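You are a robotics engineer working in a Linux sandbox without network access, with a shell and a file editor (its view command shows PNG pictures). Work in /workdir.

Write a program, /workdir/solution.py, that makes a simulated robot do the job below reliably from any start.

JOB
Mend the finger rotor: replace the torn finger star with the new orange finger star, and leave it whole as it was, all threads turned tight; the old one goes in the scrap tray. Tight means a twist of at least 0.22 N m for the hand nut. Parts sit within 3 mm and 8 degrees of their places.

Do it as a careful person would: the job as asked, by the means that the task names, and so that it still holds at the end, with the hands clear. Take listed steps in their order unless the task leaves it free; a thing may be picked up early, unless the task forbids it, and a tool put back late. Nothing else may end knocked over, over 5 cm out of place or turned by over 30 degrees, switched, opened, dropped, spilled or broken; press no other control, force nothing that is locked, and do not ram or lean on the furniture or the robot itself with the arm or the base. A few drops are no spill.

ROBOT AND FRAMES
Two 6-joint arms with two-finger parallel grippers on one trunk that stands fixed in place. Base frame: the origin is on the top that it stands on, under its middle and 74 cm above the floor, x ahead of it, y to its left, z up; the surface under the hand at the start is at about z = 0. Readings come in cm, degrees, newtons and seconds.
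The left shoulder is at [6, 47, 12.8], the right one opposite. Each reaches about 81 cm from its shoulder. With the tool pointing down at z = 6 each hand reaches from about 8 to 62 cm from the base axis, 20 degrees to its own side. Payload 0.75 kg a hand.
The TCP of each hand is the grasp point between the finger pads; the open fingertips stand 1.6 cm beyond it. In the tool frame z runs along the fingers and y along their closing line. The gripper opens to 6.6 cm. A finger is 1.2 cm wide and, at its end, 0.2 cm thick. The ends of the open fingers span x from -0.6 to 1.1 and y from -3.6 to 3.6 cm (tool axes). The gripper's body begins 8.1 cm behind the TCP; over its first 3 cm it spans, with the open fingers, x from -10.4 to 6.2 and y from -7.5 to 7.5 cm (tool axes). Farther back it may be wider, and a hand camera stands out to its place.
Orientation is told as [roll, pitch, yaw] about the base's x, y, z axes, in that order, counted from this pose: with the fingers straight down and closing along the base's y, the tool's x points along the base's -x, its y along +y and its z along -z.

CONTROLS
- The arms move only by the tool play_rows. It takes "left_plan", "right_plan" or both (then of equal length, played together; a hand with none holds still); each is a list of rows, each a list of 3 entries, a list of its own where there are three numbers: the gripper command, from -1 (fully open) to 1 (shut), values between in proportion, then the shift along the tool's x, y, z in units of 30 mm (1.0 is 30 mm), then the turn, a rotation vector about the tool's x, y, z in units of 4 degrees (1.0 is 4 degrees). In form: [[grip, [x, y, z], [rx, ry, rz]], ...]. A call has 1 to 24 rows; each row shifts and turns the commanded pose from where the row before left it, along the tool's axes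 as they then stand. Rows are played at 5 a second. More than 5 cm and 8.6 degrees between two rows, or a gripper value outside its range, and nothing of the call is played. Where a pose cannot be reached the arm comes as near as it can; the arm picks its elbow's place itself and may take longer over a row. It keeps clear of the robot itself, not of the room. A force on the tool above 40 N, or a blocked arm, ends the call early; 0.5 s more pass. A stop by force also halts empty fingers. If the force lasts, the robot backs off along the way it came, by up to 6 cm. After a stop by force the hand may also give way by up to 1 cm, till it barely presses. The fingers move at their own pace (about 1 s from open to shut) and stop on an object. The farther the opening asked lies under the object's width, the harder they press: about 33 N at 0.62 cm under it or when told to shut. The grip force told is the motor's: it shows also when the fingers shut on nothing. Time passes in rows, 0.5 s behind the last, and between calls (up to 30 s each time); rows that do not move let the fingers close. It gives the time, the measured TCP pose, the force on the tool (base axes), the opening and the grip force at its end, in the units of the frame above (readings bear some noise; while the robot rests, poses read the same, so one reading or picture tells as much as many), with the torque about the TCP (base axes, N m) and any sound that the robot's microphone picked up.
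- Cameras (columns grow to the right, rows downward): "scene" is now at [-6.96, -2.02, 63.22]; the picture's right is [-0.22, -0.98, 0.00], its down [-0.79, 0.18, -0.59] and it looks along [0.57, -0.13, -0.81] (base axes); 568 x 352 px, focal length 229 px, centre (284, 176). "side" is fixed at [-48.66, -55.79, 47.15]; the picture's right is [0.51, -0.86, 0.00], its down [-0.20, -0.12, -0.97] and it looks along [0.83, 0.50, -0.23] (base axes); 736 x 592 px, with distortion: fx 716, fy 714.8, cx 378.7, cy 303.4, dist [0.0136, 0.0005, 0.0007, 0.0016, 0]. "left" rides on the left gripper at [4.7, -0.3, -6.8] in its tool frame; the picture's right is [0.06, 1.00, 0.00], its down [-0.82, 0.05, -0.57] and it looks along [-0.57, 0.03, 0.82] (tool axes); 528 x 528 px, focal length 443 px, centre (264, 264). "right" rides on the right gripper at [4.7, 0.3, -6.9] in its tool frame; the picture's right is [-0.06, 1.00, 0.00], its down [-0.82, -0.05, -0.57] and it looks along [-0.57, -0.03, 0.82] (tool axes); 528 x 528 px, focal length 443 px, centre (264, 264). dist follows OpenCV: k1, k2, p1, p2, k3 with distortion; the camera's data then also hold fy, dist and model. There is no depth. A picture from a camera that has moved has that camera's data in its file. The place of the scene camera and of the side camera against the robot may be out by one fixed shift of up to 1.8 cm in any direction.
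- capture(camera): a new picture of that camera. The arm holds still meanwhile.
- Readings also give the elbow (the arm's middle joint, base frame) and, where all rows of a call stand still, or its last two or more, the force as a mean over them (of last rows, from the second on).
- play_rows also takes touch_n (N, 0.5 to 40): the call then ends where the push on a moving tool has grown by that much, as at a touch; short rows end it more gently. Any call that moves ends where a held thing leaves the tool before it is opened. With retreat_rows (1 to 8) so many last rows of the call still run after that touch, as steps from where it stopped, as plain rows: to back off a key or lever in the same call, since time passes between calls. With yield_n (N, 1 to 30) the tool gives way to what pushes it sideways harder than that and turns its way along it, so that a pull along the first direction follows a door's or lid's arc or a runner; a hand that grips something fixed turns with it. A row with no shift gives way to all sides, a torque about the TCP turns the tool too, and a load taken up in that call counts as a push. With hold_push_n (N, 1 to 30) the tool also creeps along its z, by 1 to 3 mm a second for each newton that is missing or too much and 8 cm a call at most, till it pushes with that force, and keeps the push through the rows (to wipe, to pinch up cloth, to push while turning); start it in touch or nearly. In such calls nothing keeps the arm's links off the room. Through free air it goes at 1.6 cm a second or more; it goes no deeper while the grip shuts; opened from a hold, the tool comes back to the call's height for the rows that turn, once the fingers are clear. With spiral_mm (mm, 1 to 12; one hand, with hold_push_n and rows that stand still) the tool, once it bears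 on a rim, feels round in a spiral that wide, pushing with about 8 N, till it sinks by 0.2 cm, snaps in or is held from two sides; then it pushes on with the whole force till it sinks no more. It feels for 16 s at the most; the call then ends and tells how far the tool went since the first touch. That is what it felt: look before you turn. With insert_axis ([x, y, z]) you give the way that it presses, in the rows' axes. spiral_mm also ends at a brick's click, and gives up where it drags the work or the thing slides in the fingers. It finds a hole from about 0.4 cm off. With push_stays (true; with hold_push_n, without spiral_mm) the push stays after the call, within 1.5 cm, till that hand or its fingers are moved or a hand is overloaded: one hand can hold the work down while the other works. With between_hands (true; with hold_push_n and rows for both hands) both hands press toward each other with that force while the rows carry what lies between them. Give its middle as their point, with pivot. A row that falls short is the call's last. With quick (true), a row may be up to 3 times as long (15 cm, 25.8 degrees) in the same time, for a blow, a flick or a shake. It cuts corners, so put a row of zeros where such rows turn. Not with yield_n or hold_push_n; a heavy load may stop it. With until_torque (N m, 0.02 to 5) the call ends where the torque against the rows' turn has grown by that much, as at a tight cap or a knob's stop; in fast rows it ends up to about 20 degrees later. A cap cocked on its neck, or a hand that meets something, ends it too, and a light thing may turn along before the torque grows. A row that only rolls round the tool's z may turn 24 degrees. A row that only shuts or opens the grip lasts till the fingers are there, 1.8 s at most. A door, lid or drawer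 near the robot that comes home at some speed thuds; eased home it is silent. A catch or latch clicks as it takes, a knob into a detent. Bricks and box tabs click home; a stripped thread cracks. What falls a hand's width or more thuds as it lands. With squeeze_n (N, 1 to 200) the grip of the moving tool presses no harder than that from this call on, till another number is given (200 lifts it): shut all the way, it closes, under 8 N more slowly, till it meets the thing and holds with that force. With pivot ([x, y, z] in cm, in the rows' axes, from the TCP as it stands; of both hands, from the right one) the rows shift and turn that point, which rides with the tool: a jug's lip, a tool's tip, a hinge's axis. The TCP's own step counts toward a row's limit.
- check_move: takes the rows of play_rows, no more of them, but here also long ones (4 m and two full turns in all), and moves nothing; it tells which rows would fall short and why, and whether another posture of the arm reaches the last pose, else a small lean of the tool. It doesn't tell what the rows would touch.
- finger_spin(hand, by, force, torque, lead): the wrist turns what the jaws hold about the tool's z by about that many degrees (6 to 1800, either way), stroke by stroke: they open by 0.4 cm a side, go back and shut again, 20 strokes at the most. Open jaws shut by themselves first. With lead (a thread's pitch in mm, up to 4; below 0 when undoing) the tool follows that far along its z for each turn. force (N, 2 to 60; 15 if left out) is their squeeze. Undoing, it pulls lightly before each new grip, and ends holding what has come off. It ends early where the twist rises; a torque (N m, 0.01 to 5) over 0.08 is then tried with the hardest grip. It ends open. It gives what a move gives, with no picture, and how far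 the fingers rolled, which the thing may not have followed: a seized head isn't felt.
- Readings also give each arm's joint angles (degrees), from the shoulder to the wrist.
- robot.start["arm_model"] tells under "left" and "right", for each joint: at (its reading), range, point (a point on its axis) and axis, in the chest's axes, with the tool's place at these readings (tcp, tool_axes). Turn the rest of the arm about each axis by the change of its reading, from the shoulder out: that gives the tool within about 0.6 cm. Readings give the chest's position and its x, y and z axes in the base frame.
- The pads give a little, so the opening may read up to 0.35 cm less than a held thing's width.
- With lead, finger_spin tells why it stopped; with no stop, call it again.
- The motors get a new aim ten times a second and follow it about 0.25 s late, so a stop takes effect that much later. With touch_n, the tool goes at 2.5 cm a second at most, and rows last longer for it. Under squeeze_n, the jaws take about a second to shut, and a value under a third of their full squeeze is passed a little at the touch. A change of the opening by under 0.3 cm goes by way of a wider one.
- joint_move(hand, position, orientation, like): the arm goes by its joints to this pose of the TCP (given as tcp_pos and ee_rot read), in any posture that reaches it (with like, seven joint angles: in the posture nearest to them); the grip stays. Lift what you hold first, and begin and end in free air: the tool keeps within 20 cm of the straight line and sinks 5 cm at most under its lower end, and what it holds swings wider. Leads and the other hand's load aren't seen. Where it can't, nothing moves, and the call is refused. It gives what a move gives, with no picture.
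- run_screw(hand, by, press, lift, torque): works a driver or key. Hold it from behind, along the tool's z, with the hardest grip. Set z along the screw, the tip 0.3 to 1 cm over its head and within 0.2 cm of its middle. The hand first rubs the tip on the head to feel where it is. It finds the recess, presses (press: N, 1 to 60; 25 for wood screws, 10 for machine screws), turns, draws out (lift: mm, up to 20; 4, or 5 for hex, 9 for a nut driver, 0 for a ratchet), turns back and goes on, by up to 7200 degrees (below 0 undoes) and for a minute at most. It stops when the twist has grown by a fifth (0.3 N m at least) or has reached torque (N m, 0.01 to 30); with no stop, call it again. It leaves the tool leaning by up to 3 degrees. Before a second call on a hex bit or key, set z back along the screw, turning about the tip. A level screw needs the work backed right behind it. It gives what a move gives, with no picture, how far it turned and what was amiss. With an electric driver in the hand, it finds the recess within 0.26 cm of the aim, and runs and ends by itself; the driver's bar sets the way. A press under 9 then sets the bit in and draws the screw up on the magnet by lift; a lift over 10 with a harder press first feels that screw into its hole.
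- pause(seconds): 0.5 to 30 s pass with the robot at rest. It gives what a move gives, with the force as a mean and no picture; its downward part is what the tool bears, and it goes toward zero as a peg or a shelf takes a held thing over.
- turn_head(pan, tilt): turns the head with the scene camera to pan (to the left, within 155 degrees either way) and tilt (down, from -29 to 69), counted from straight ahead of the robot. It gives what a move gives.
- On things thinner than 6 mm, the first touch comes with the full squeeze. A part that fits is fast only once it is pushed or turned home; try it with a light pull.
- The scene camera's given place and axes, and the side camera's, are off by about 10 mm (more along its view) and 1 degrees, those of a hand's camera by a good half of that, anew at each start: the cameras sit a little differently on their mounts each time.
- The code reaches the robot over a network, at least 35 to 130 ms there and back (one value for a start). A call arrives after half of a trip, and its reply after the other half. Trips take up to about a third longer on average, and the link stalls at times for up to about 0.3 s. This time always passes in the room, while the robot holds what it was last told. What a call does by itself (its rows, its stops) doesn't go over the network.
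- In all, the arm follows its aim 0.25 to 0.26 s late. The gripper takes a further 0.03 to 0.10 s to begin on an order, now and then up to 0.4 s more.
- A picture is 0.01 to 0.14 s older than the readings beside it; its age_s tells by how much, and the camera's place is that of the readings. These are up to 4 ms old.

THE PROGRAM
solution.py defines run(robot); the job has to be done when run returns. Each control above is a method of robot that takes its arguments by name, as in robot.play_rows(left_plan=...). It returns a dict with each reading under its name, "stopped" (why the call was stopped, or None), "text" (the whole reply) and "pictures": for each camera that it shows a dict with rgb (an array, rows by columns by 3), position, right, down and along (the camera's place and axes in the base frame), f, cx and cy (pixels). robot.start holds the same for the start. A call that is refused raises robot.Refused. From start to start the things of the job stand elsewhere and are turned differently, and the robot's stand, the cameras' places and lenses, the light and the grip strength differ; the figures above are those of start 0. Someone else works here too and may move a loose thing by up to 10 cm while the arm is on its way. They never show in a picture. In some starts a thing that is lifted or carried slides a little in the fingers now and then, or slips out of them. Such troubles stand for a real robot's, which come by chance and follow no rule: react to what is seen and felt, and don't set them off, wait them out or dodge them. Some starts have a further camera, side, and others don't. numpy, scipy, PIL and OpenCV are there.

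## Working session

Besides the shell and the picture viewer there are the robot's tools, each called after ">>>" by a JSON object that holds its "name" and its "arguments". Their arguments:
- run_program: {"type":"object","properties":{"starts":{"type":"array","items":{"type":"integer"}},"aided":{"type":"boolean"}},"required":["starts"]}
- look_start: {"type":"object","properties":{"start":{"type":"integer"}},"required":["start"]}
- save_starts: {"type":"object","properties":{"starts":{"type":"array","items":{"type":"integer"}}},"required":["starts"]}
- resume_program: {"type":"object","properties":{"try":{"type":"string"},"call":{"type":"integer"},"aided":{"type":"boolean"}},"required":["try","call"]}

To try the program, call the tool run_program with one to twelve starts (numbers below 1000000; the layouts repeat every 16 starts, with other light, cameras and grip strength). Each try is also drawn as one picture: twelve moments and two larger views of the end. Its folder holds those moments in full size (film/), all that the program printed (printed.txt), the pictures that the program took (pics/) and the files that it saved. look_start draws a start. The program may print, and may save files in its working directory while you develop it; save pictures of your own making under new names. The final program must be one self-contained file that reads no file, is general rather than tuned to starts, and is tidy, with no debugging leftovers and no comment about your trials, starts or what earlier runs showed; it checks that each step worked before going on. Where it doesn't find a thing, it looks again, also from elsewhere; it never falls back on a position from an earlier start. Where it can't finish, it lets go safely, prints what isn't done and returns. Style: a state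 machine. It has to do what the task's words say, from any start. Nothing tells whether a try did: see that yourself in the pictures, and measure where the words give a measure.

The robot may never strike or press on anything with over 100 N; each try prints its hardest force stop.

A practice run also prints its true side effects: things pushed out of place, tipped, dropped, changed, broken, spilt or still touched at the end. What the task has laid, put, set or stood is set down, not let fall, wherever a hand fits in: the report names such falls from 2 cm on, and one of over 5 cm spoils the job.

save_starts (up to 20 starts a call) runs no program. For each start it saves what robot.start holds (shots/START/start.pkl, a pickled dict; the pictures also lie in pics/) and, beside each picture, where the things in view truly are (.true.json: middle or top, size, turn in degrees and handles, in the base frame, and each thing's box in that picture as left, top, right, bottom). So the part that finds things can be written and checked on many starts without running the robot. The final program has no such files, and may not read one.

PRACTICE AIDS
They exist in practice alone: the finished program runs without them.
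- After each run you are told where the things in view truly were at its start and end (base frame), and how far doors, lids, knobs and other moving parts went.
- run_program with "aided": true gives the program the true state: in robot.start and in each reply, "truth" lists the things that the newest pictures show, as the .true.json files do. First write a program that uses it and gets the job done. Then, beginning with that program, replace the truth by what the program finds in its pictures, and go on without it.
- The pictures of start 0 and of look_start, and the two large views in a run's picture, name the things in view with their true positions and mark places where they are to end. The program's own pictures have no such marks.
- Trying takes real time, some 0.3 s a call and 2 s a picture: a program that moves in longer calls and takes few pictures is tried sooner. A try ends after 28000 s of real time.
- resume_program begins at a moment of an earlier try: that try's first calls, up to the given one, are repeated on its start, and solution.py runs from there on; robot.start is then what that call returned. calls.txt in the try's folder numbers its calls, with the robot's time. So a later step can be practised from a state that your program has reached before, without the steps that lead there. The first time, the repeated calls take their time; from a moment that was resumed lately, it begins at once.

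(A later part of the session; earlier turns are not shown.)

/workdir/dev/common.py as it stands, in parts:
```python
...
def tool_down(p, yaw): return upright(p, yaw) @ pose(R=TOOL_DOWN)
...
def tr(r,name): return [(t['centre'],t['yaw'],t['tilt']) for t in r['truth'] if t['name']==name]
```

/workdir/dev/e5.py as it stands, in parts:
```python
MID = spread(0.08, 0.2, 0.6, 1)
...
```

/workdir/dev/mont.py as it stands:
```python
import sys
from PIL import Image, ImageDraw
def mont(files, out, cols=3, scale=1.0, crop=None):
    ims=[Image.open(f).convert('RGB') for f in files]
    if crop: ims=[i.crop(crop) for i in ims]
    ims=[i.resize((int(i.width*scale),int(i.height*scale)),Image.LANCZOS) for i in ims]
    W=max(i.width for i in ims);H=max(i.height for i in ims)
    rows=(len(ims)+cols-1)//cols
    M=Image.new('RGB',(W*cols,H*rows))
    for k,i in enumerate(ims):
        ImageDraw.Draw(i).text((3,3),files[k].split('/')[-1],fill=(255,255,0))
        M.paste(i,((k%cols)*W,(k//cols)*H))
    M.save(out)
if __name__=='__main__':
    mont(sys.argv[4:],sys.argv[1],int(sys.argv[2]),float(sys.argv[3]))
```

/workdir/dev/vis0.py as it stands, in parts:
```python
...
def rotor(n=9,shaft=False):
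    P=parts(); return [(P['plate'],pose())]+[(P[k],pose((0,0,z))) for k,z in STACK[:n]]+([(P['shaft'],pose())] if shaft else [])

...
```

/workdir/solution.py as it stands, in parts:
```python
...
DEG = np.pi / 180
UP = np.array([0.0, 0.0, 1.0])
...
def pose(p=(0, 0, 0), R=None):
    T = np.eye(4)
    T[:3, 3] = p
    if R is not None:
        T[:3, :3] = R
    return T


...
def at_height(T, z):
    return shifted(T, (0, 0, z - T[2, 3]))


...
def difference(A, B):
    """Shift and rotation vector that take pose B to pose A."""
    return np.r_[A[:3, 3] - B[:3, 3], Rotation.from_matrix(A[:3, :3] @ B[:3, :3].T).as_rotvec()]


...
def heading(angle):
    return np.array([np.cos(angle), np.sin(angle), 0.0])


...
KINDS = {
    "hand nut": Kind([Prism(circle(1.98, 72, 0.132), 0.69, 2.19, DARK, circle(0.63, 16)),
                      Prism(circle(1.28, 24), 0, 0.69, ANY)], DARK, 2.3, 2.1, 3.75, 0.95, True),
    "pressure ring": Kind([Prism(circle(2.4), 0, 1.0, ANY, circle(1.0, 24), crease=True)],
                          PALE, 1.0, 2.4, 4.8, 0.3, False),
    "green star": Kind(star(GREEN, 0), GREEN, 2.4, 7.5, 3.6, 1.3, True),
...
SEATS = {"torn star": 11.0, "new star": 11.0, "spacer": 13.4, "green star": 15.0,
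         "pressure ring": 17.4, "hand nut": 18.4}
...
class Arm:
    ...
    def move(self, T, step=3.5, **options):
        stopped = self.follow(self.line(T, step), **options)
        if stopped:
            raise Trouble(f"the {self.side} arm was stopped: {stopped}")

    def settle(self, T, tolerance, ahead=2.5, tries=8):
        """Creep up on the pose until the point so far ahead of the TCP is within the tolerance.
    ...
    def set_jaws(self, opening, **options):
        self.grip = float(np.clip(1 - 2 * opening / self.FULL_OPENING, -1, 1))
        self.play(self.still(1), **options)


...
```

```bash
cd /workdir && cat > dev/harness.py <<'E'


# ======================================================= development harness
import pickle, time, traceback, os
np.set_printoptions(precision=2, suppress=True, linewidth=200)
_log = []
_notes = open("notes.txt", "w")
_replay = pickle.load(open('/workdir/runs/%s/log.pkl' % REPLAY[0], 'rb'))[:REPLAY[1] + 1] if 'REPLAY' in globals() else []
def dbg(*a):
    print('[%d]' % (len(_log) - 1), *a, file=_notes, flush=True)
def d6(A, B):
    return difference(A, B) * [1, 1, 1, 1 / DEG, 1 / DEG, 1 / DEG]
def p6(T):
    return d6(T, pose())
class _Log:
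    def __init__(s, robot):
        s.robot, s.start, s.Refused = robot, _replay[0][2] if _replay else robot.start, robot.Refused
        _log.append(('start', {}, s.start))
    def __getattr__(s, n):
        def f(**kw):
            if len(_log) < len(_replay):
                assert _replay[len(_log)][0] == n, ('replay differs', len(_log), n)
                _log.append(_replay[len(_log)]); return _log[-1][2]
            r = getattr(s.robot, n)(**kw); _log.append((n, kw, r))
            side = kw.get('hand') or ('left' if 'left_plan' in kw else 'right' if 'right_plan' in kw else None)
            if side and n != 'check_move':
                extra = [l for l in r['text'].split('\n') if not l.startswith(('time', 'left_', 'right_', 'chest', 'head', 'left joints', 'right joints'))]
                dbg('   .', '' if n == 'play_rows' else n, side[0], len(kw.get(side + '_plan', [])), {k: v for k, v in kw.items() if not k.endswith('_plan') and k != 'hand'} or '', 't', r['time'], r[side + '_tcp_pos'], r[side + '_ee_rot'],
                    'F', r[side + '_ft_force'], 'T', r[side + '_ft_torque'], 'w', r[side + '_width'], r[side + '_grasp_force'], 'STOP ' + str(r['stopped']) if r['stopped'] else '', [e for e in extra if not e.startswith('stopped')] or '')
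            return r
        return f
_run = run
def run(robot):
    t = time.time()
    try:
        _run(_Log(robot))
    except Exception:
        dbg(traceback.format_exc()); print(traceback.format_exc()[-600:])
    dbg('real %.0f s, cpu %.0f s' % (time.time() - t, time.process_time()))
    pickle.dump(_log, open('log.pkl', 'wb'))
E
cp dev/e5.py dev/e6.py; cat >> dev/e6.py <<'E'
    views=[]
    def look(stack,held=None):
        pic=L.look(); views.append((len(_log)-1,pic.camera,L.tool,L.opening,list(stack),held)); return pic
    stack=stack[:-1]
    for name,yaw,spot in (('pressure ring',-90,(28,22)),('green star',-60,(22,32)),('spacer',-90,(21,21)),('torn star',-60,(38,33))):
        K=KINDS[name]; T=rotor@tool_down((0,0,SEATS[name]+K.pinch+1.6),yaw*DEG)
        L.move(at_height(L.tool,25)); L.move(at_height(T,25)); L.settle(at_height(T,25),MID); look(stack)
        L.move(T,step=1.5); L.settle(T,MID); look(stack); L.set_jaws(0); stack=stack[:-1]; look(stack,name); dbg(name,'shut',d6(L.tool,T))
        L.move(at_height(T,25),step=.8); look(stack,name); dbg(tr(_log[-1][2],name.replace(' star',' finger star')))
        P=tool_down((*spot,25),yaw*DEG); L.move(P); P=at_height(P,K.pinch+1.6+1); L.move(P); L.move(at_height(P,K.pinch+1.6-.2),step=.4); look(stack,name); L.set_jaws(6.6); L.move(at_height(P,9)); look(stack)
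        for dist,z,y in ((10,23,-130),(6,23,-60)):
            L.move(at_height(L.tool,25)); T=tool_down(cal.rotor[:3,3]-dist*heading(y*DEG)+z*UP, y*DEG); L.move(at_height(T,25)); L.move(T,rest=2); look(stack)
    L.move(at_height(L.tool,25))
    pickle.dump(views,open('views.pkl','wb'))
REPLAY=('006_start0',117)
E
cat src/p[1-4]*.py dev/common.py dev/e6.py dev/harness.py > solution.py
```

```text
(no output)
```

>>> {"name": "resume_program", "arguments": {"try": "runs/006_start0", "call": 117, "aided": true}}

```text
start 0: the program ran to its end; ended at 190 s after 16 calls; force stops 1, the hardest at 40 N; side effects: rotor ring is still touched; rotor star is still touched; picture: runs/007_start0/film.png
truly, at the start (base frame, cm): orange finger star middle [23.5, 5.0, 4.2], turned -90.0 degrees; spacer middle [23.5, 5.0, 6.2], turned -90.0 degrees; green finger star middle [23.5, 5.0, 8.2], turned -90.0 degrees; spacer middle [23.5, 5.0, 10.2], turned -90.0 degrees; orange finger star middle [32.9, -9.0, 1.2], turned -157.0 degrees; spacer middle [23.5, 5.0, 14.2], turned -90.0 degrees; green finger star middle [23.5, 5.0, 16.2], turned -90.0 degrees; pressure ring middle [23.5, 5.0, 17.9], turned -90.0 degrees; hand nut middle [23.5, 5.0, 19.5], turned -90.0 degrees; torn finger star middle [23.5, 5.0, 12.2], turned -90.0 degrees; rotor scrap top [29.0, -35.0, 0.4], turned -90.0 degrees; scrap tray middle [29.0, -35.0, 1.8], turned -90.0 degrees; leaflet middle [60.2, -30.1, 13.3], turned -98.0 degrees
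truly, at the end (base frame, cm): orange finger star middle [23.5, 5.0, 4.2], turned -91.0 degrees; spacer middle [23.5, 5.0, 6.2], turned -91.0 degrees; green finger star middle [23.5, 5.0, 8.2], turned -91.0 degrees; spacer middle [23.5, 5.0, 10.2], turned -91.0 degrees; orange finger star middle [32.9, -9.0, 1.2], turned -157.0 degrees; spacer middle [23.5, 5.0, 14.2], turned -91.0 degrees; green finger star middle [23.5, 5.0, 16.3], turned -93.0 degrees; pressure ring middle [29.0, 20.8, 3.9], turned -90.0 degrees; hand nut middle [35.1, 21.9, 1.2], turned 50.0 degrees; torn finger star middle [23.5, 5.0, 12.2], turned -91.0 degrees; rotor scrap top [29.0, -35.0, 0.4], turned -90.0 degrees; scrap tray middle [29.0, -35.0, 1.8], turned -90.0 degrees; leaflet middle [60.2, -30.1, 13.3], turned -98.0 degrees
=at_height(P,K.pinch+1.6+1); L.move(P); L.move(at_height(P,K.pinch+1.6-.2),step=.4); look(stack,name); L.set_jaws(6.6); L.move(at_height(P,9)); look(stack)
                                                                                         ~~~~~~^^^^^^^^^^^^^^^^^^^^^^^^^^^^^^^^^^^^^
  File "solution.py", line 658, in move
    raise Trouble(f"the {self.side} arm was stopped: {stopped}")
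<run_path>.Trouble: the left arm was stopped: stopped in row 4 (left hand): the force on the tool passed its limit at 40 N (the readings are from after the stop); the commanded pose is now the measured one
```

```bash
cd /workdir && tail -n 32 runs/007_start0/notes.txt | cut -c1-260; ls runs/007_start0/pics | tail -12; P=runs/007_start0/pics; python3 dev/mont.py v/m.png 3 1 $(ls $P/*left.png | tail -5)
```

```text
[90] stroke 7 rise 0.52 [  0.05  -0.08   0.69   0.17   0.6  -60.01] [([23.5, 5.0, 21.1], 140.0, 1)]
[91] rise2 1.0001637028051142
[105] cam [ 23.41  23.3   26.62 145.32   5.83   0.53]
[109] cam [ 32.72  15.83  28.61 139.74 -44.54 -14.98]
[113] cam [ 18.33  14.08  31.59 139.5   42.55  12.46]
[117] cam [ 23.66   9.35  31.67 145.07   5.29   0.68]
[118]    .  l 2  t 174.0 [23.55, 4.92, 25.05] [-0.4, -0.4, -91.8] F [-3.5, 7.8, -4.8] T [-0.18, -0.03, 0.04] w 6.6 0.0  
[119]    .  l 2  t 174.9 [23.49, 4.91, 25.06] [-0.1, -0.2, -91.4] F [5.1, -9.6, 3.3] T [0.1, 0.06, -0.02] w 6.6 0.1  
[120]    .  l 2  t 175.9 [23.38, 5.02, 25.08] [-0.2, 0.1, -91.4] F [3.8, -10.0, 2.9] T [-0.22, -0.12, -0.03] w 6.6 0.0  
[122]    .  l 5  t 177.6 [23.6, 4.93, 19.25] [-0.2, -0.2, -91.9] F [5.2, -13.3, 3.7] T [0.25, 0.05, 0.04] w 6.6 0.1  
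[123]    .  l 2  t 178.6 [23.37, 5.07, 19.2] [-0.9, -0.1, -91.9] F [5.3, -13.1, 2.3] T [-0.16, -0.19, 0.02] w 6.6 0.1  
[124]    .  l 2  t 179.5 [23.52, 4.97, 19.23] [-0.6, -0.6, -91.8] F [3.7, -8.8, 2.1] T [0.16, 0.15, -0.02] w 6.6 0.0  
[125]    .  l 2  t 180.5 [23.45, 4.92, 19.25] [-0.6, -0.6, -91.9] F [4.3, -9.8, 1.3] T [0.17, 0.16, -0.01] w 6.6 0.0  
[127]    .  l 1  t 182.2 [23.44, 4.92, 19.28] [-0.6, -0.6, -91.9] F [3.7, -8.6, 0.4] T [0.02, 0.09, -0.01] w 4.67 33.3  
[128] pressure ring shut [ 0.02 -0.04 -0.03 -0.28  0.23 -0.18]
[129]    .  l 9  t 184.7 [23.21, 5.06, 24.99] [-0.6, -0.3, -91.5] F [-5.3, 13.1, -8.0] T [-0.26, -0.08, 0.0] w 4.67 33.3  
[130] [([23.3, 5.1, 23.6], -89.0, 0)]
[131]    .  l 6  t 186.5 [28.04, 22.04, 25.24] [0.2, -0.8, -91.8] F [6.1, -8.2, 4.8] T [0.24, 0.16, 0.02] w 4.67 33.1  
[132]    .  l 8  t 188.7 [28.73, 21.03, 5.31] [2.5, -4.0, -91.9] F [-4.7, 15.0, 30.3] T [-3.58, 0.11, -0.64] w 4.67 32.3  
[133]    .  l 11  t 189.9 [28.92, 20.87, 5.29] [3.2, -4.9, -91.9] F [0.1, 4.5, 6.2] T [-1.55, 0.08, -0.24] w 4.67 32.8 STOP stopped in row 4 (left hand): the force on the tool passed its limit at 40 N (the readings are from after the stop); the commanded pose 
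[133] Traceback (most recent call last):
  File "solution.py", line 828, in run
    _run(_Log(robot))
    ~~~~^^^^^^^^^^^^^
  File "solution.py", line 787, in run
    P=tool_down((*spot,25),yaw*DEG); L.move(P); P=at_height(P,K.pinch+1.6+1); L.move(P); L.move(at_height(P,K.pinch+1.6-.2),step=.4); look(stack,name); L.set_jaws(6.6); L.move(at_height(P,9)); look(stack)
                                                                                         ~~~~~~^^^^^^^^^^^^^^^^^^^^^^^^^^^^^^^^^^^^^
  File "solution.py", line 658, in move
    raise Trouble(f"the {self.side} arm was stopped: {stopped}")
<run_path>.Trouble: the left arm was stopped: stopped in row 4 (left hand): the force on the tool passed its limit at 40 N (the readings are from after the stop); the commanded pose is now the measured one

[133] real 25 s, cpu 4 s
143_left.json
143_left.png
147_left.json
147_left.png
153_left.json
153_left.png
155_left.json
155_left.png
157_left.json
157_left.png
```

View /workdir/v/m.png

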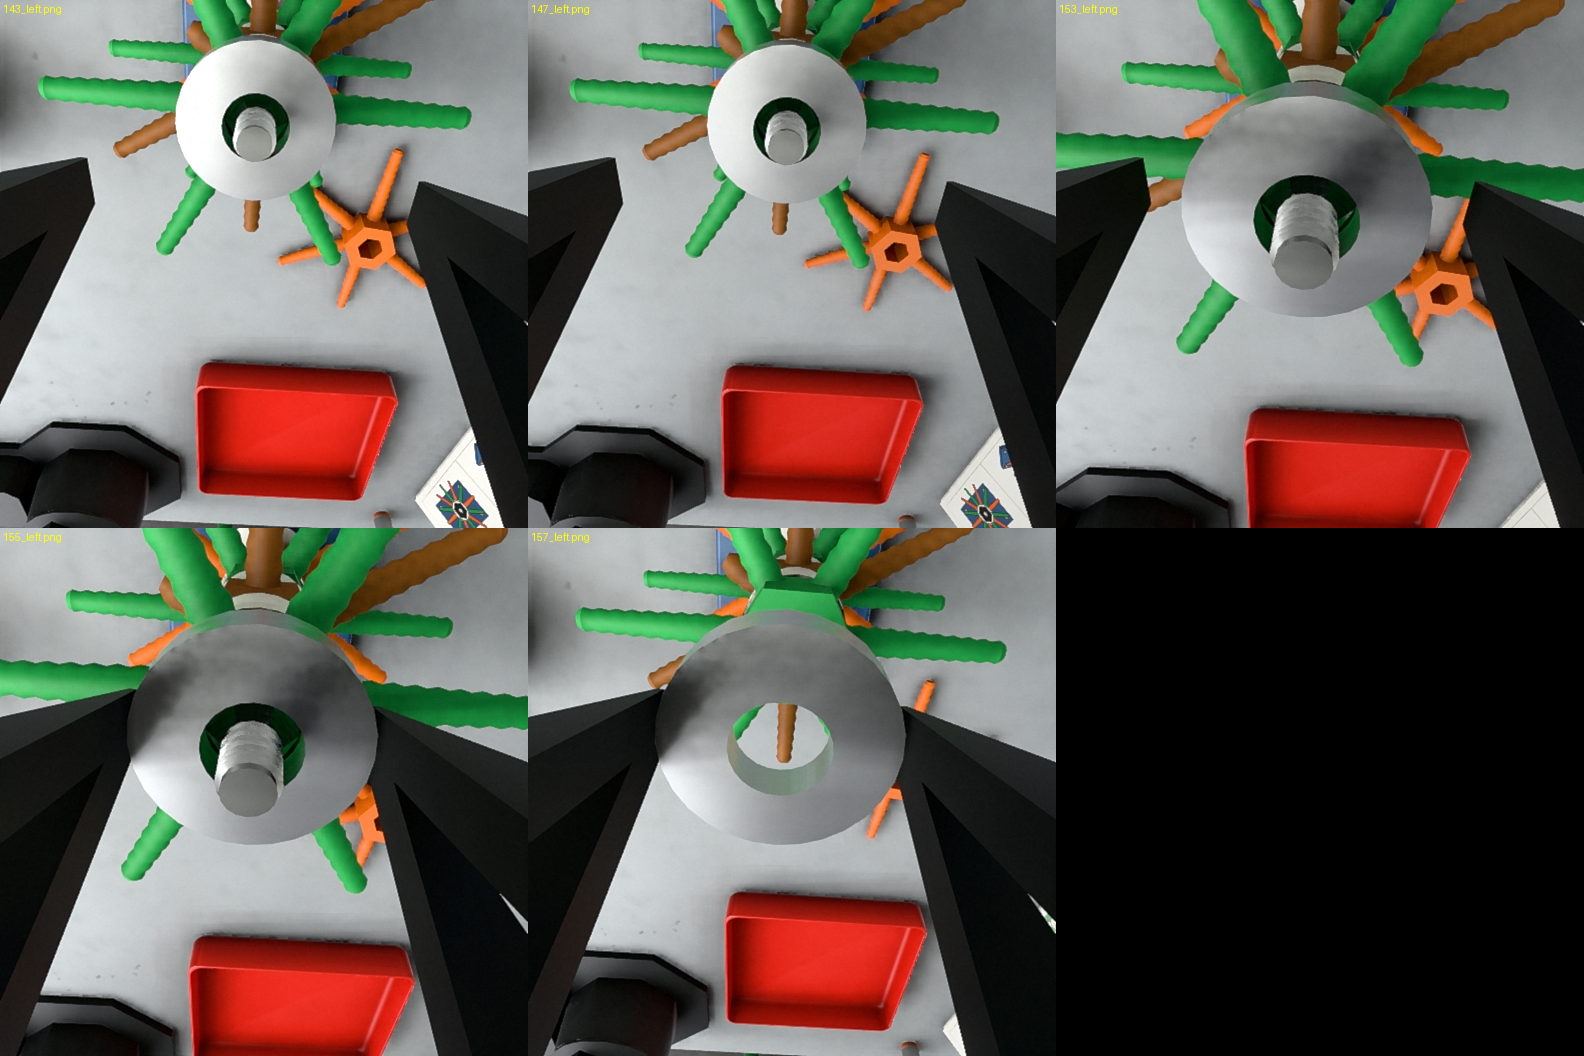

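```bash
cd /workdir && sed -i "s/P=tool_down((\*spot,25),yaw\*DEG)/P=tool_down((*spot,25),0)/; s/('pressure ring',-90,(28,22))/('pressure ring',-90,(27,24))/; s/('green star',-60,(22,32))/('green star',-60,(26,36))/; s/('spacer',-90,(21,21))/('spacer',-90,(19,24))/; s/(38,33)/(41,32)/" dev/e6.py && cat src/p[1-4]*.py dev/common.py dev/e6.py dev/harness.py > solution.py
```

```text
(no output)
```

>>> {"name": "resume_program", "arguments": {"try": "runs/006_start0", "call": 117, "aided": true}}

```text
start 0: the program ran to its end; ended at 321 s after 117 calls; force stops 0; side effects: none; picture: runs/008_start0/film.png
truly, at the start (base frame, cm): orange finger star middle [23.5, 5.0, 4.2], turned -90.0 degrees; spacer middle [23.5, 5.0, 6.2], turned -90.0 degrees; green finger star middle [23.5, 5.0, 8.2], turned -90.0 degrees; spacer middle [23.5, 5.0, 10.2], turned -90.0 degrees; orange finger star middle [32.9, -9.0, 1.2], turned -157.0 degrees; spacer middle [23.5, 5.0, 14.2], turned -90.0 degrees; green finger star middle [23.5, 5.0, 16.2], turned -90.0 degrees; pressure ring middle [23.5, 5.0, 17.9], turned -90.0 degrees; hand nut middle [23.5, 5.0, 19.5], turned -90.0 degrees; torn finger star middle [23.5, 5.0, 12.2], turned -90.0 degrees; rotor scrap top [29.0, -35.0, 0.4], turned -90.0 degrees; scrap tray middle [29.0, -35.0, 1.8], turned -90.0 degrees; leaflet middle [60.2, -30.1, 13.3], turned -98.0 degrees
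truly, at the end (base frame, cm): orange finger star middle [23.5, 5.0, 4.2], turned -90.0 degrees; spacer middle [23.5, 5.0, 6.2], turned -90.0 degrees; green finger star middle [23.5, 5.0, 8.2], turned -90.0 degrees; spacer middle [23.5, 5.0, 10.2], turned -90.0 degrees; orange finger star middle [32.9, -9.0, 1.2], turned -157.0 degrees; spacer middle [19.1, 23.8, 0.8], turned 0.0 degrees; green finger star middle [25.8, 35.9, 1.2], turned -30.0 degrees; pressure ring middle [27.0, 24.0, 0.5], turned 0.0 degrees; hand nut middle [35.1, 21.9, 1.2], turned 50.0 degrees; torn finger star middle [41.1, 32.1, 1.2], turned -31.0 degrees; rotor scrap top [29.0, -35.0, 0.4], turned -90.0 degrees; scrap tray middle [29.0, -35.0, 1.8], turned -90.0 degrees; leaflet middle [60.2, -30.1, 13.3], turned -98.0 degrees
```

```bash
cd /workdir && grep -vE '\. +l 2 ' runs/008_start0/notes.txt | tail -n 80 | cut -c1-200; P=runs/008_start0/pics; ls $P/*left.png | wc -l; python3 dev/mont.py v/m.png 6 0.6 $(ls $P/*left.png | tail -28 | head -24);  python3 dev/mont.py v/m2.png 3 1 $(ls $P/*left.png | tail -8 | head -9)
```

```text
 [ 0.96  0.94 -0.56 -0.87  0.32 -0.09]]
[16] at nut [-0.04 -0.04  0.01 -0.11  0.1   0.15] [  67.3    19.16   67.48    0.57   93.12 -144.29]
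[17] shut [-0.04  0.05 -0.01  0.15 -0.06  0.15]
[28] stroke 0 rise 0.01 [  0.     0.06   0.11   0.64   0.37 -59.94] [([23.5, 5.0, 19.7], -150.0, 0)]
[37] stroke 1 rise 0.00 [  0.    -0.07   0.21   0.44   0.98 -60.03] [([23.5, 5.0, 19.8], 149.0, 0)]
[48] stroke 2 rise 0.01 [  0.    -0.02   0.21   0.05  -0.06 -60.34] [([23.5, 5.0, 20.0], 87.0, 0)]
[57] stroke 3 rise 0.01 [  0.01   0.08   0.18   0.36   0.7  -60.53] [([23.5, 5.0, 20.1], 26.0, 0)]
[67] stroke 4 rise 0.02 [  0.02  -0.11   0.16   0.18   0.36 -60.13] [([23.5, 5.0, 20.3], -35.0, 0)]
[75] stroke 5 rise 0.01 [  0.01  -0.02   0.05   0.58   0.93 -60.12] [([23.5, 5.0, 20.4], -97.0, 0)]
[83] stroke 6 rise 0.01 [  0.04  -0.12   0.15   0.14   0.22 -60.33] [([23.5, 5.0, 20.5], -159.0, 0)]
[90] stroke 7 rise 0.52 [  0.05  -0.08   0.69   0.17   0.6  -60.01] [([23.5, 5.0, 21.1], 140.0, 1)]
[91] rise2 1.0001637028051142
[105] cam [ 23.41  23.3   26.62 145.32   5.83   0.53]
[109] cam [ 32.72  15.83  28.61 139.74 -44.54 -14.98]
[113] cam [ 18.33  14.08  31.59 139.5   42.55  12.46]
[117] cam [ 23.66   9.35  31.67 145.07   5.29   0.68]
[121]    .  l 5  t 176.3 [23.52, 5.0, 19.24] [-0.1, -0.3, -91.8] F [4.7, -13.9, 3.7] T [0.24, 0.01, 0.0] w 6.6 0.0  
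[124]    .  l 1  t 179.0 [23.47, 5.0, 19.28] [-0.5, -0.6, -91.8] F [2.0, -7.0, 0.2] T [-0.01, 0.08, 0.01] w 4.67 33.0  
[125] pressure ring shut [ 0.05  0.04 -0.03 -0.28  0.13 -0.08]
[126]    .  l 9  t 181.6 [23.52, 4.95, 24.92] [-0.4, 0.0, -91.4] F [-6.3, 12.7, -7.2] T [-0.28, -0.05, 0.0] w 4.67 32.9  
[127] [([23.6, 5.0, 23.5], -89.0, 1)]
[128]    .  l 14  t 185.2 [26.83, 23.82, 25.37] [-0.7, 0.0, -1.8] F [5.1, -6.6, 2.3] T [0.13, 0.05, 0.0] w 4.67 32.9  
[129]    .  l 8  t 187.4 [26.95, 24.04, 2.84] [-0.5, 0.1, -1.4] F [0.5, -1.8, 3.9] T [0.21, 0.15, -0.06] w 4.67 33.3  
[130]    .  l 4  t 188.8 [26.95, 23.98, 1.86] [-0.2, 0.0, -1.4] F [-1.8, 3.5, 15.6] T [0.13, 0.26, 0.04] w 4.67 33.3  
[132]    .  l 1  t 190.8 [26.95, 23.97, 1.87] [-0.3, 0.0, -1.4] F [0.4, -0.4, 0.4] T [-0.09, -0.16, -0.02] w 6.58 0.1  
[133]    .  l 4  t 192.2 [26.97, 23.81, 8.73] [-0.2, 0.2, -1.7] F [1.4, -0.6, -6.6] T [-0.19, -0.16, 0.03] w 6.58 0.0  
[135]    .  l 6  t 194.1 [26.66, 23.77, 25.13] [-0.3, 0.0, -2.0] F [0.8, 1.2, -6.0] T [-0.2, -0.18, 0.01] w 6.58 0.1  
[136]    .  l 20  t 198.8 [29.95, 12.69, 24.94] [0.0, -0.7, -131.8] F [-6.1, 9.3, -6.7] T [-0.21, -0.19, 0.02] w 6.58 0.1  
[137]    .  l 3  t 199.9 [29.98, 12.55, 22.98] [-0.3, -0.6, -132.1] F [8.9, -10.9, 5.6] T [0.17, 0.22, -0.03] w 6.58 0.0  
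[140]    .  l 11  t 203.8 [20.26, 9.93, 25.09] [-0.7, -0.5, -61.8] F [3.7, -7.3, 1.6] T [-0.15, -0.09, -0.03] w 6.58 0.2  
[141]    .  l 3  t 204.9 [20.37, 10.1, 22.98] [-0.4, -0.2, -61.8] F [5.1, -11.3, 2.8] T [0.24, 0.18, 0.02] w 6.58 0.0  
[144]    .  l 3  t 207.1 [23.39, 4.78, 25.11] [-0.4, 0.0, -61.7] F [-5.5, 12.9, -7.1] T [-0.22, -0.19, 0.05] w 6.58 0.0  
[151]    .  l 6  t 213.8 [23.44, 5.03, 18.13] [-0.5, -0.6, -61.5] F [-0.2, -0.2, 3.7] T [-0.02, -0.02, 0.01] w 6.58 0.0  
[154]    .  l 1  t 216.2 [23.51, 4.82, 17.72] [-0.4, -0.3, -61.5] F [0.5, -3.3, 7.9] T [0.3, -0.04, -0.01] w 3.5 33.0  
[155] green star shut [ 0.09 -0.14 -0.19 -0.15 -0.18  0.2 ]
[156]    .  l 11  t 219.1 [23.38, 5.14, 24.83] [-0.6, 0.2, -62.2] F [-5.3, 13.2, -8.1] T [-0.24, -0.11, -0.01] w 3.5 33.3  
[157] [([23.5, 5.0, 8.2], -90.0, 0), ([23.3, 5.4, 23.3], -91.0, 0)]
[158]    .  l 10  t 221.7 [25.94, 36.07, 25.44] [-0.9, -0.8, -2.3] F [6.5, -4.4, 3.3] T [-0.1, -0.12, 0.03] w 3.5 32.7  
[159]    .  l 8  t 223.9 [25.95, 35.82, 4.0] [-0.6, -0.1, -1.5] F [-0.2, -0.7, 4.8] T [0.17, 0.22, -0.03] w 3.5 33.0  
[160]    .  l 5  t 225.5 [26.02, 35.88, 2.69] [-0.6, -0.2, -1.2] F [-0.9, -0.7, 12.8] T [0.31, 0.4, -0.06] w 3.5 33.2  
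[162]    .  l 1  t 227.6 [26.0, 35.85, 2.71] [-0.4, -0.2, -1.1] F [-0.9, 0.5, -2.0] T [-0.13, -0.22, 0.04] w 6.6 0.0  
[163]    .  l 3  t 228.8 [26.04, 35.89, 9.04] [-0.7, -0.1, -1.7] F [1.4, -0.1, -6.4] T [-0.05, -0.26, -0.01] w 6.6 0.1  
[165]    .  l 6  t 230.6 [26.03, 35.92, 24.86] [-0.6, 0.2, -1.9] F [-6.3, 2.9, -5.6] T [-0.14, -0.23, 0.03] w 6.6 0.0  
[166]    .  l 20  t 235.2 [30.07, 12.66, 24.76] [-0.3, -0.6, -131.9] F [-6.3, 10.4, -6.0] T [-0.21, -0.16, 0.05] w 6.6 0.0  
[167]    .  l 3  t 236.4 [29.92, 12.5, 22.88] [-0.2, -0.5, -132.0] F [7.8, -11.3, 4.9] T [0.15, 0.25, -0.03] w 6.6 0.1  
[170]    .  l 11  t 240.2 [20.34, 10.24, 25.05] [-0.4, 0.0, -62.0] F [5.9, -12.3, 4.9] T [0.24, 0.18, -0.05] w 6.6 0.2  
[171]    .  l 3  t 241.3 [20.4, 10.15, 23.03] [-0.8, -0.2, -61.8] F [4.6, -11.8, 3.9] T [0.28, 0.02, -0.01] w 6.6 0.1  
[174]    .  l 6  t 244.2 [23.28, 5.07, 24.89] [-0.9, -0.3, -91.9] F [-5.3, 11.6, -7.2] T [-0.28, -0.05, 0.03] w 6.6 0.2  
[177]    .  l 8  t 247.4 [23.49, 4.8, 15.51] [-0.3, -0.5, -91.5] F [0.8, -1.3, 3.7] T [0.2, 0.16, -0.01] w 6.6 0.2  
[184]    .  l 1  t 253.6 [23.35, 5.06, 15.75] [-0.3, -0.3, -91.5] F [5.6, -10.6, 1.5] T [0.04, 0.09, -0.03] w 3.68 32.7  
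[185] spacer shut [-0.07  0.1   0.14  0.01 -0.08  0.17]
[186]    .  l 13  t 256.8 [23.55, 5.04, 25.28] [-0.1, -0.5, -91.8] F [-5.8, 13.2, -7.6] T [-0.24, -0.16, 0.02] w 3.68 33.5  
[187] [([23.5, 5.0, 6.2], -90.0, 0), ([23.5, 5.0, 10.2], -90.0, 0), ([23.7, 5.0, 23.7], -90.0, 1)]
[188]    .  l 14  t 260.4 [18.95, 24.01, 25.38] [-1.3, 0.0, -1.8] F [3.9, -7.6, 2.5] T [-0.17, -0.12, 0.0] w 3.68 32.5  
[189]    .  l 8  t 262.6 [18.97, 23.99, 3.49] [-0.5, -0.1, -1.1] F [-0.5, -0.9, 5.2] T [0.23, 0.12, -0.01] w 3.68 33.0  
[190]    .  l 5  t 264.1 [18.98, 23.81, 2.33] [-0.7, 0.0, -1.4] F [-0.6, 3.4, 25.7] T [0.39, 0.21, 0.06] w 3.68 33.1  
[192]    .  l 1  t 266.6 [18.98, 23.81, 2.34] [-0.7, 0.0, -1.4] F [-0.3, 0.2, 0.2] T [-0.01, 0.04, 0.04] w 6.58 0.1  
[193]    .  l 3  t 267.8 [18.75, 23.89, 8.79] [-0.2, 0.3, -1.8] F [1.5, -1.0, -6.8] T [-0.25, -0.1, 0.03] w 6.58 0.1  
[195]    .  l 6  t 269.6 [18.99, 23.75, 24.9] [0.2, 0.6, -1.8] F [-3.9, 6.2, -6.6] T [-0.21, -0.1, 0.02] w 6.58 0.1  
[196]    .  l 20  t 274.2 [30.05, 12.51, 24.44] [-0.7, -0.1, -131.6] F [-7.0, 8.7, -6.8] T [-0.22, -0.16, 0.03] w 6.58 0.1  
[197]    .  l 3  t 275.4 [30.0, 12.43, 22.47] [-0.8, -0.4, -131.9] F [7.6, -11.3, 4.0] T [0.28, 0.04, -0.01] w 6.58 0.1  
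[200]    .  l 11  t 279.3 [20.63, 10.07, 25.09] [-0.4, -0.2, -61.8] F [5.3, -11.3, 5.0] T [0.19, -0.01, -0.01] w 6.58 0.0  
[201]    .  l 3  t 280.5 [20.15, 10.24, 23.05] [-0.4, 0.0, -61.9] F [5.1, -11.3, 4.0] T [0.27, 0.02, -0.01] w 6.58 0.0  
[204]    .  l 3  t 282.7 [23.31, 4.84, 25.13] [-0.5, 0.1, -61.9] F [-5.8, 12.4, -7.1] T [-0.29, -0.04, 0.01] w 6.58 0.1  
[209]    .  l 9  t 288.2 [23.24, 5.01, 13.93] [-0.3, -0.1, -61.5] F [0.7, -1.2, 4.5] T [0.24, 0.14, 0.01] w 6.58 0.0  
[215]    .  l 1  t 293.4 [23.49, 4.92, 14.22] [-0.3, -0.1, -61.1] F [-4.9, 11.3, 0.6] T [-0.28, -0.03, 0.02] w 3.5 33.0  
[216] torn star shut [ 0.07 -0.04  0.21  0.06 -0.17  0.55]
[217]    .  l 15  t 297.1 [23.41, 5.16, 25.13] [-0.6, -0.1, -61.7] F [-6.0, 12.5, -8.4] T [-0.23, -0.08, -0.01] w 3.5 33.3  
[218] [([23.5, 5.2, 23.1], -91.0, 0)]
[219]    .  l 11  t 299.9 [40.82, 31.81, 24.99] [-0.3, -0.1, -1.4] F [-8.5, 4.1, -7.2] T [-0.16, -0.19, 0.0] w 3.5 32.9  
[220]    .  l 8  t 302.1 [41.31, 32.08, 4.14] [-0.5, 0.0, -1.3] F [1.3, -0.6, 3.9] T [0.1, 0.25, 0.02] w 3.5 33.3  
[221]    .  l 5  t 303.7 [41.07, 32.13, 3.19] [-0.3, -0.2, -1.2] F [1.1, 2.4, 20.7] T [0.38, 0.6, 0.04] w 3.5 33.1  
[223]    .  l 1  t 305.8 [41.08, 32.13, 3.22] [-0.2, -0.3, -1.1] F [-1.5, 0.6, -1.6] T [-0.15, -0.16, 0.02] w 6.6 0.0  
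[224]    .  l 3  t 306.9 [40.58, 31.67, 8.54] [-0.6, 0.4, -2.1] F [1.0, -0.1, -5.7] T [-0.07, -0.25, -0.03] w 6.6 0.1  
[226]    .  l 6  t 308.8 [40.8, 31.47, 24.8] [-0.6, 0.6, -2.2] F [-9.2, 3.5, -4.7] T [-0.16, -0.2, 0.02] w 6.6 0.0  
[227]    .  l 20  t 313.4 [29.89, 12.53, 24.89] [-0.3, -0.7, -132.1] F [-6.0, 9.4, -5.7] T [-0.21, -0.1, 0.02] w 6.6 0.0  
[228]    .  l 3  t 314.5 [29.95, 12.45, 22.93] [-0.1, -0.4, -131.8] F [8.3, -10.9, 4.9] T [0.2, 0.2, -0.04] w 6.6 0.1  
[231]    .  l 11  t 318.4 [20.38, 10.15, 25.21] [-0.8, -0.4, -62.1] F [3.3, -10.1, 2.2] T [-0.11, 0.0, -0.06] w 6.6 0.2  
[232]    .  l 3  t 319.5 [20.27, 10.19, 23.06] [-0.4, -0.1, -61.6] F [4.3, -11.1, 4.5] T [0.23, 0.16, -0.03] w 6.6 0.0  
[234] real 159 s, cpu 4 s
33
```

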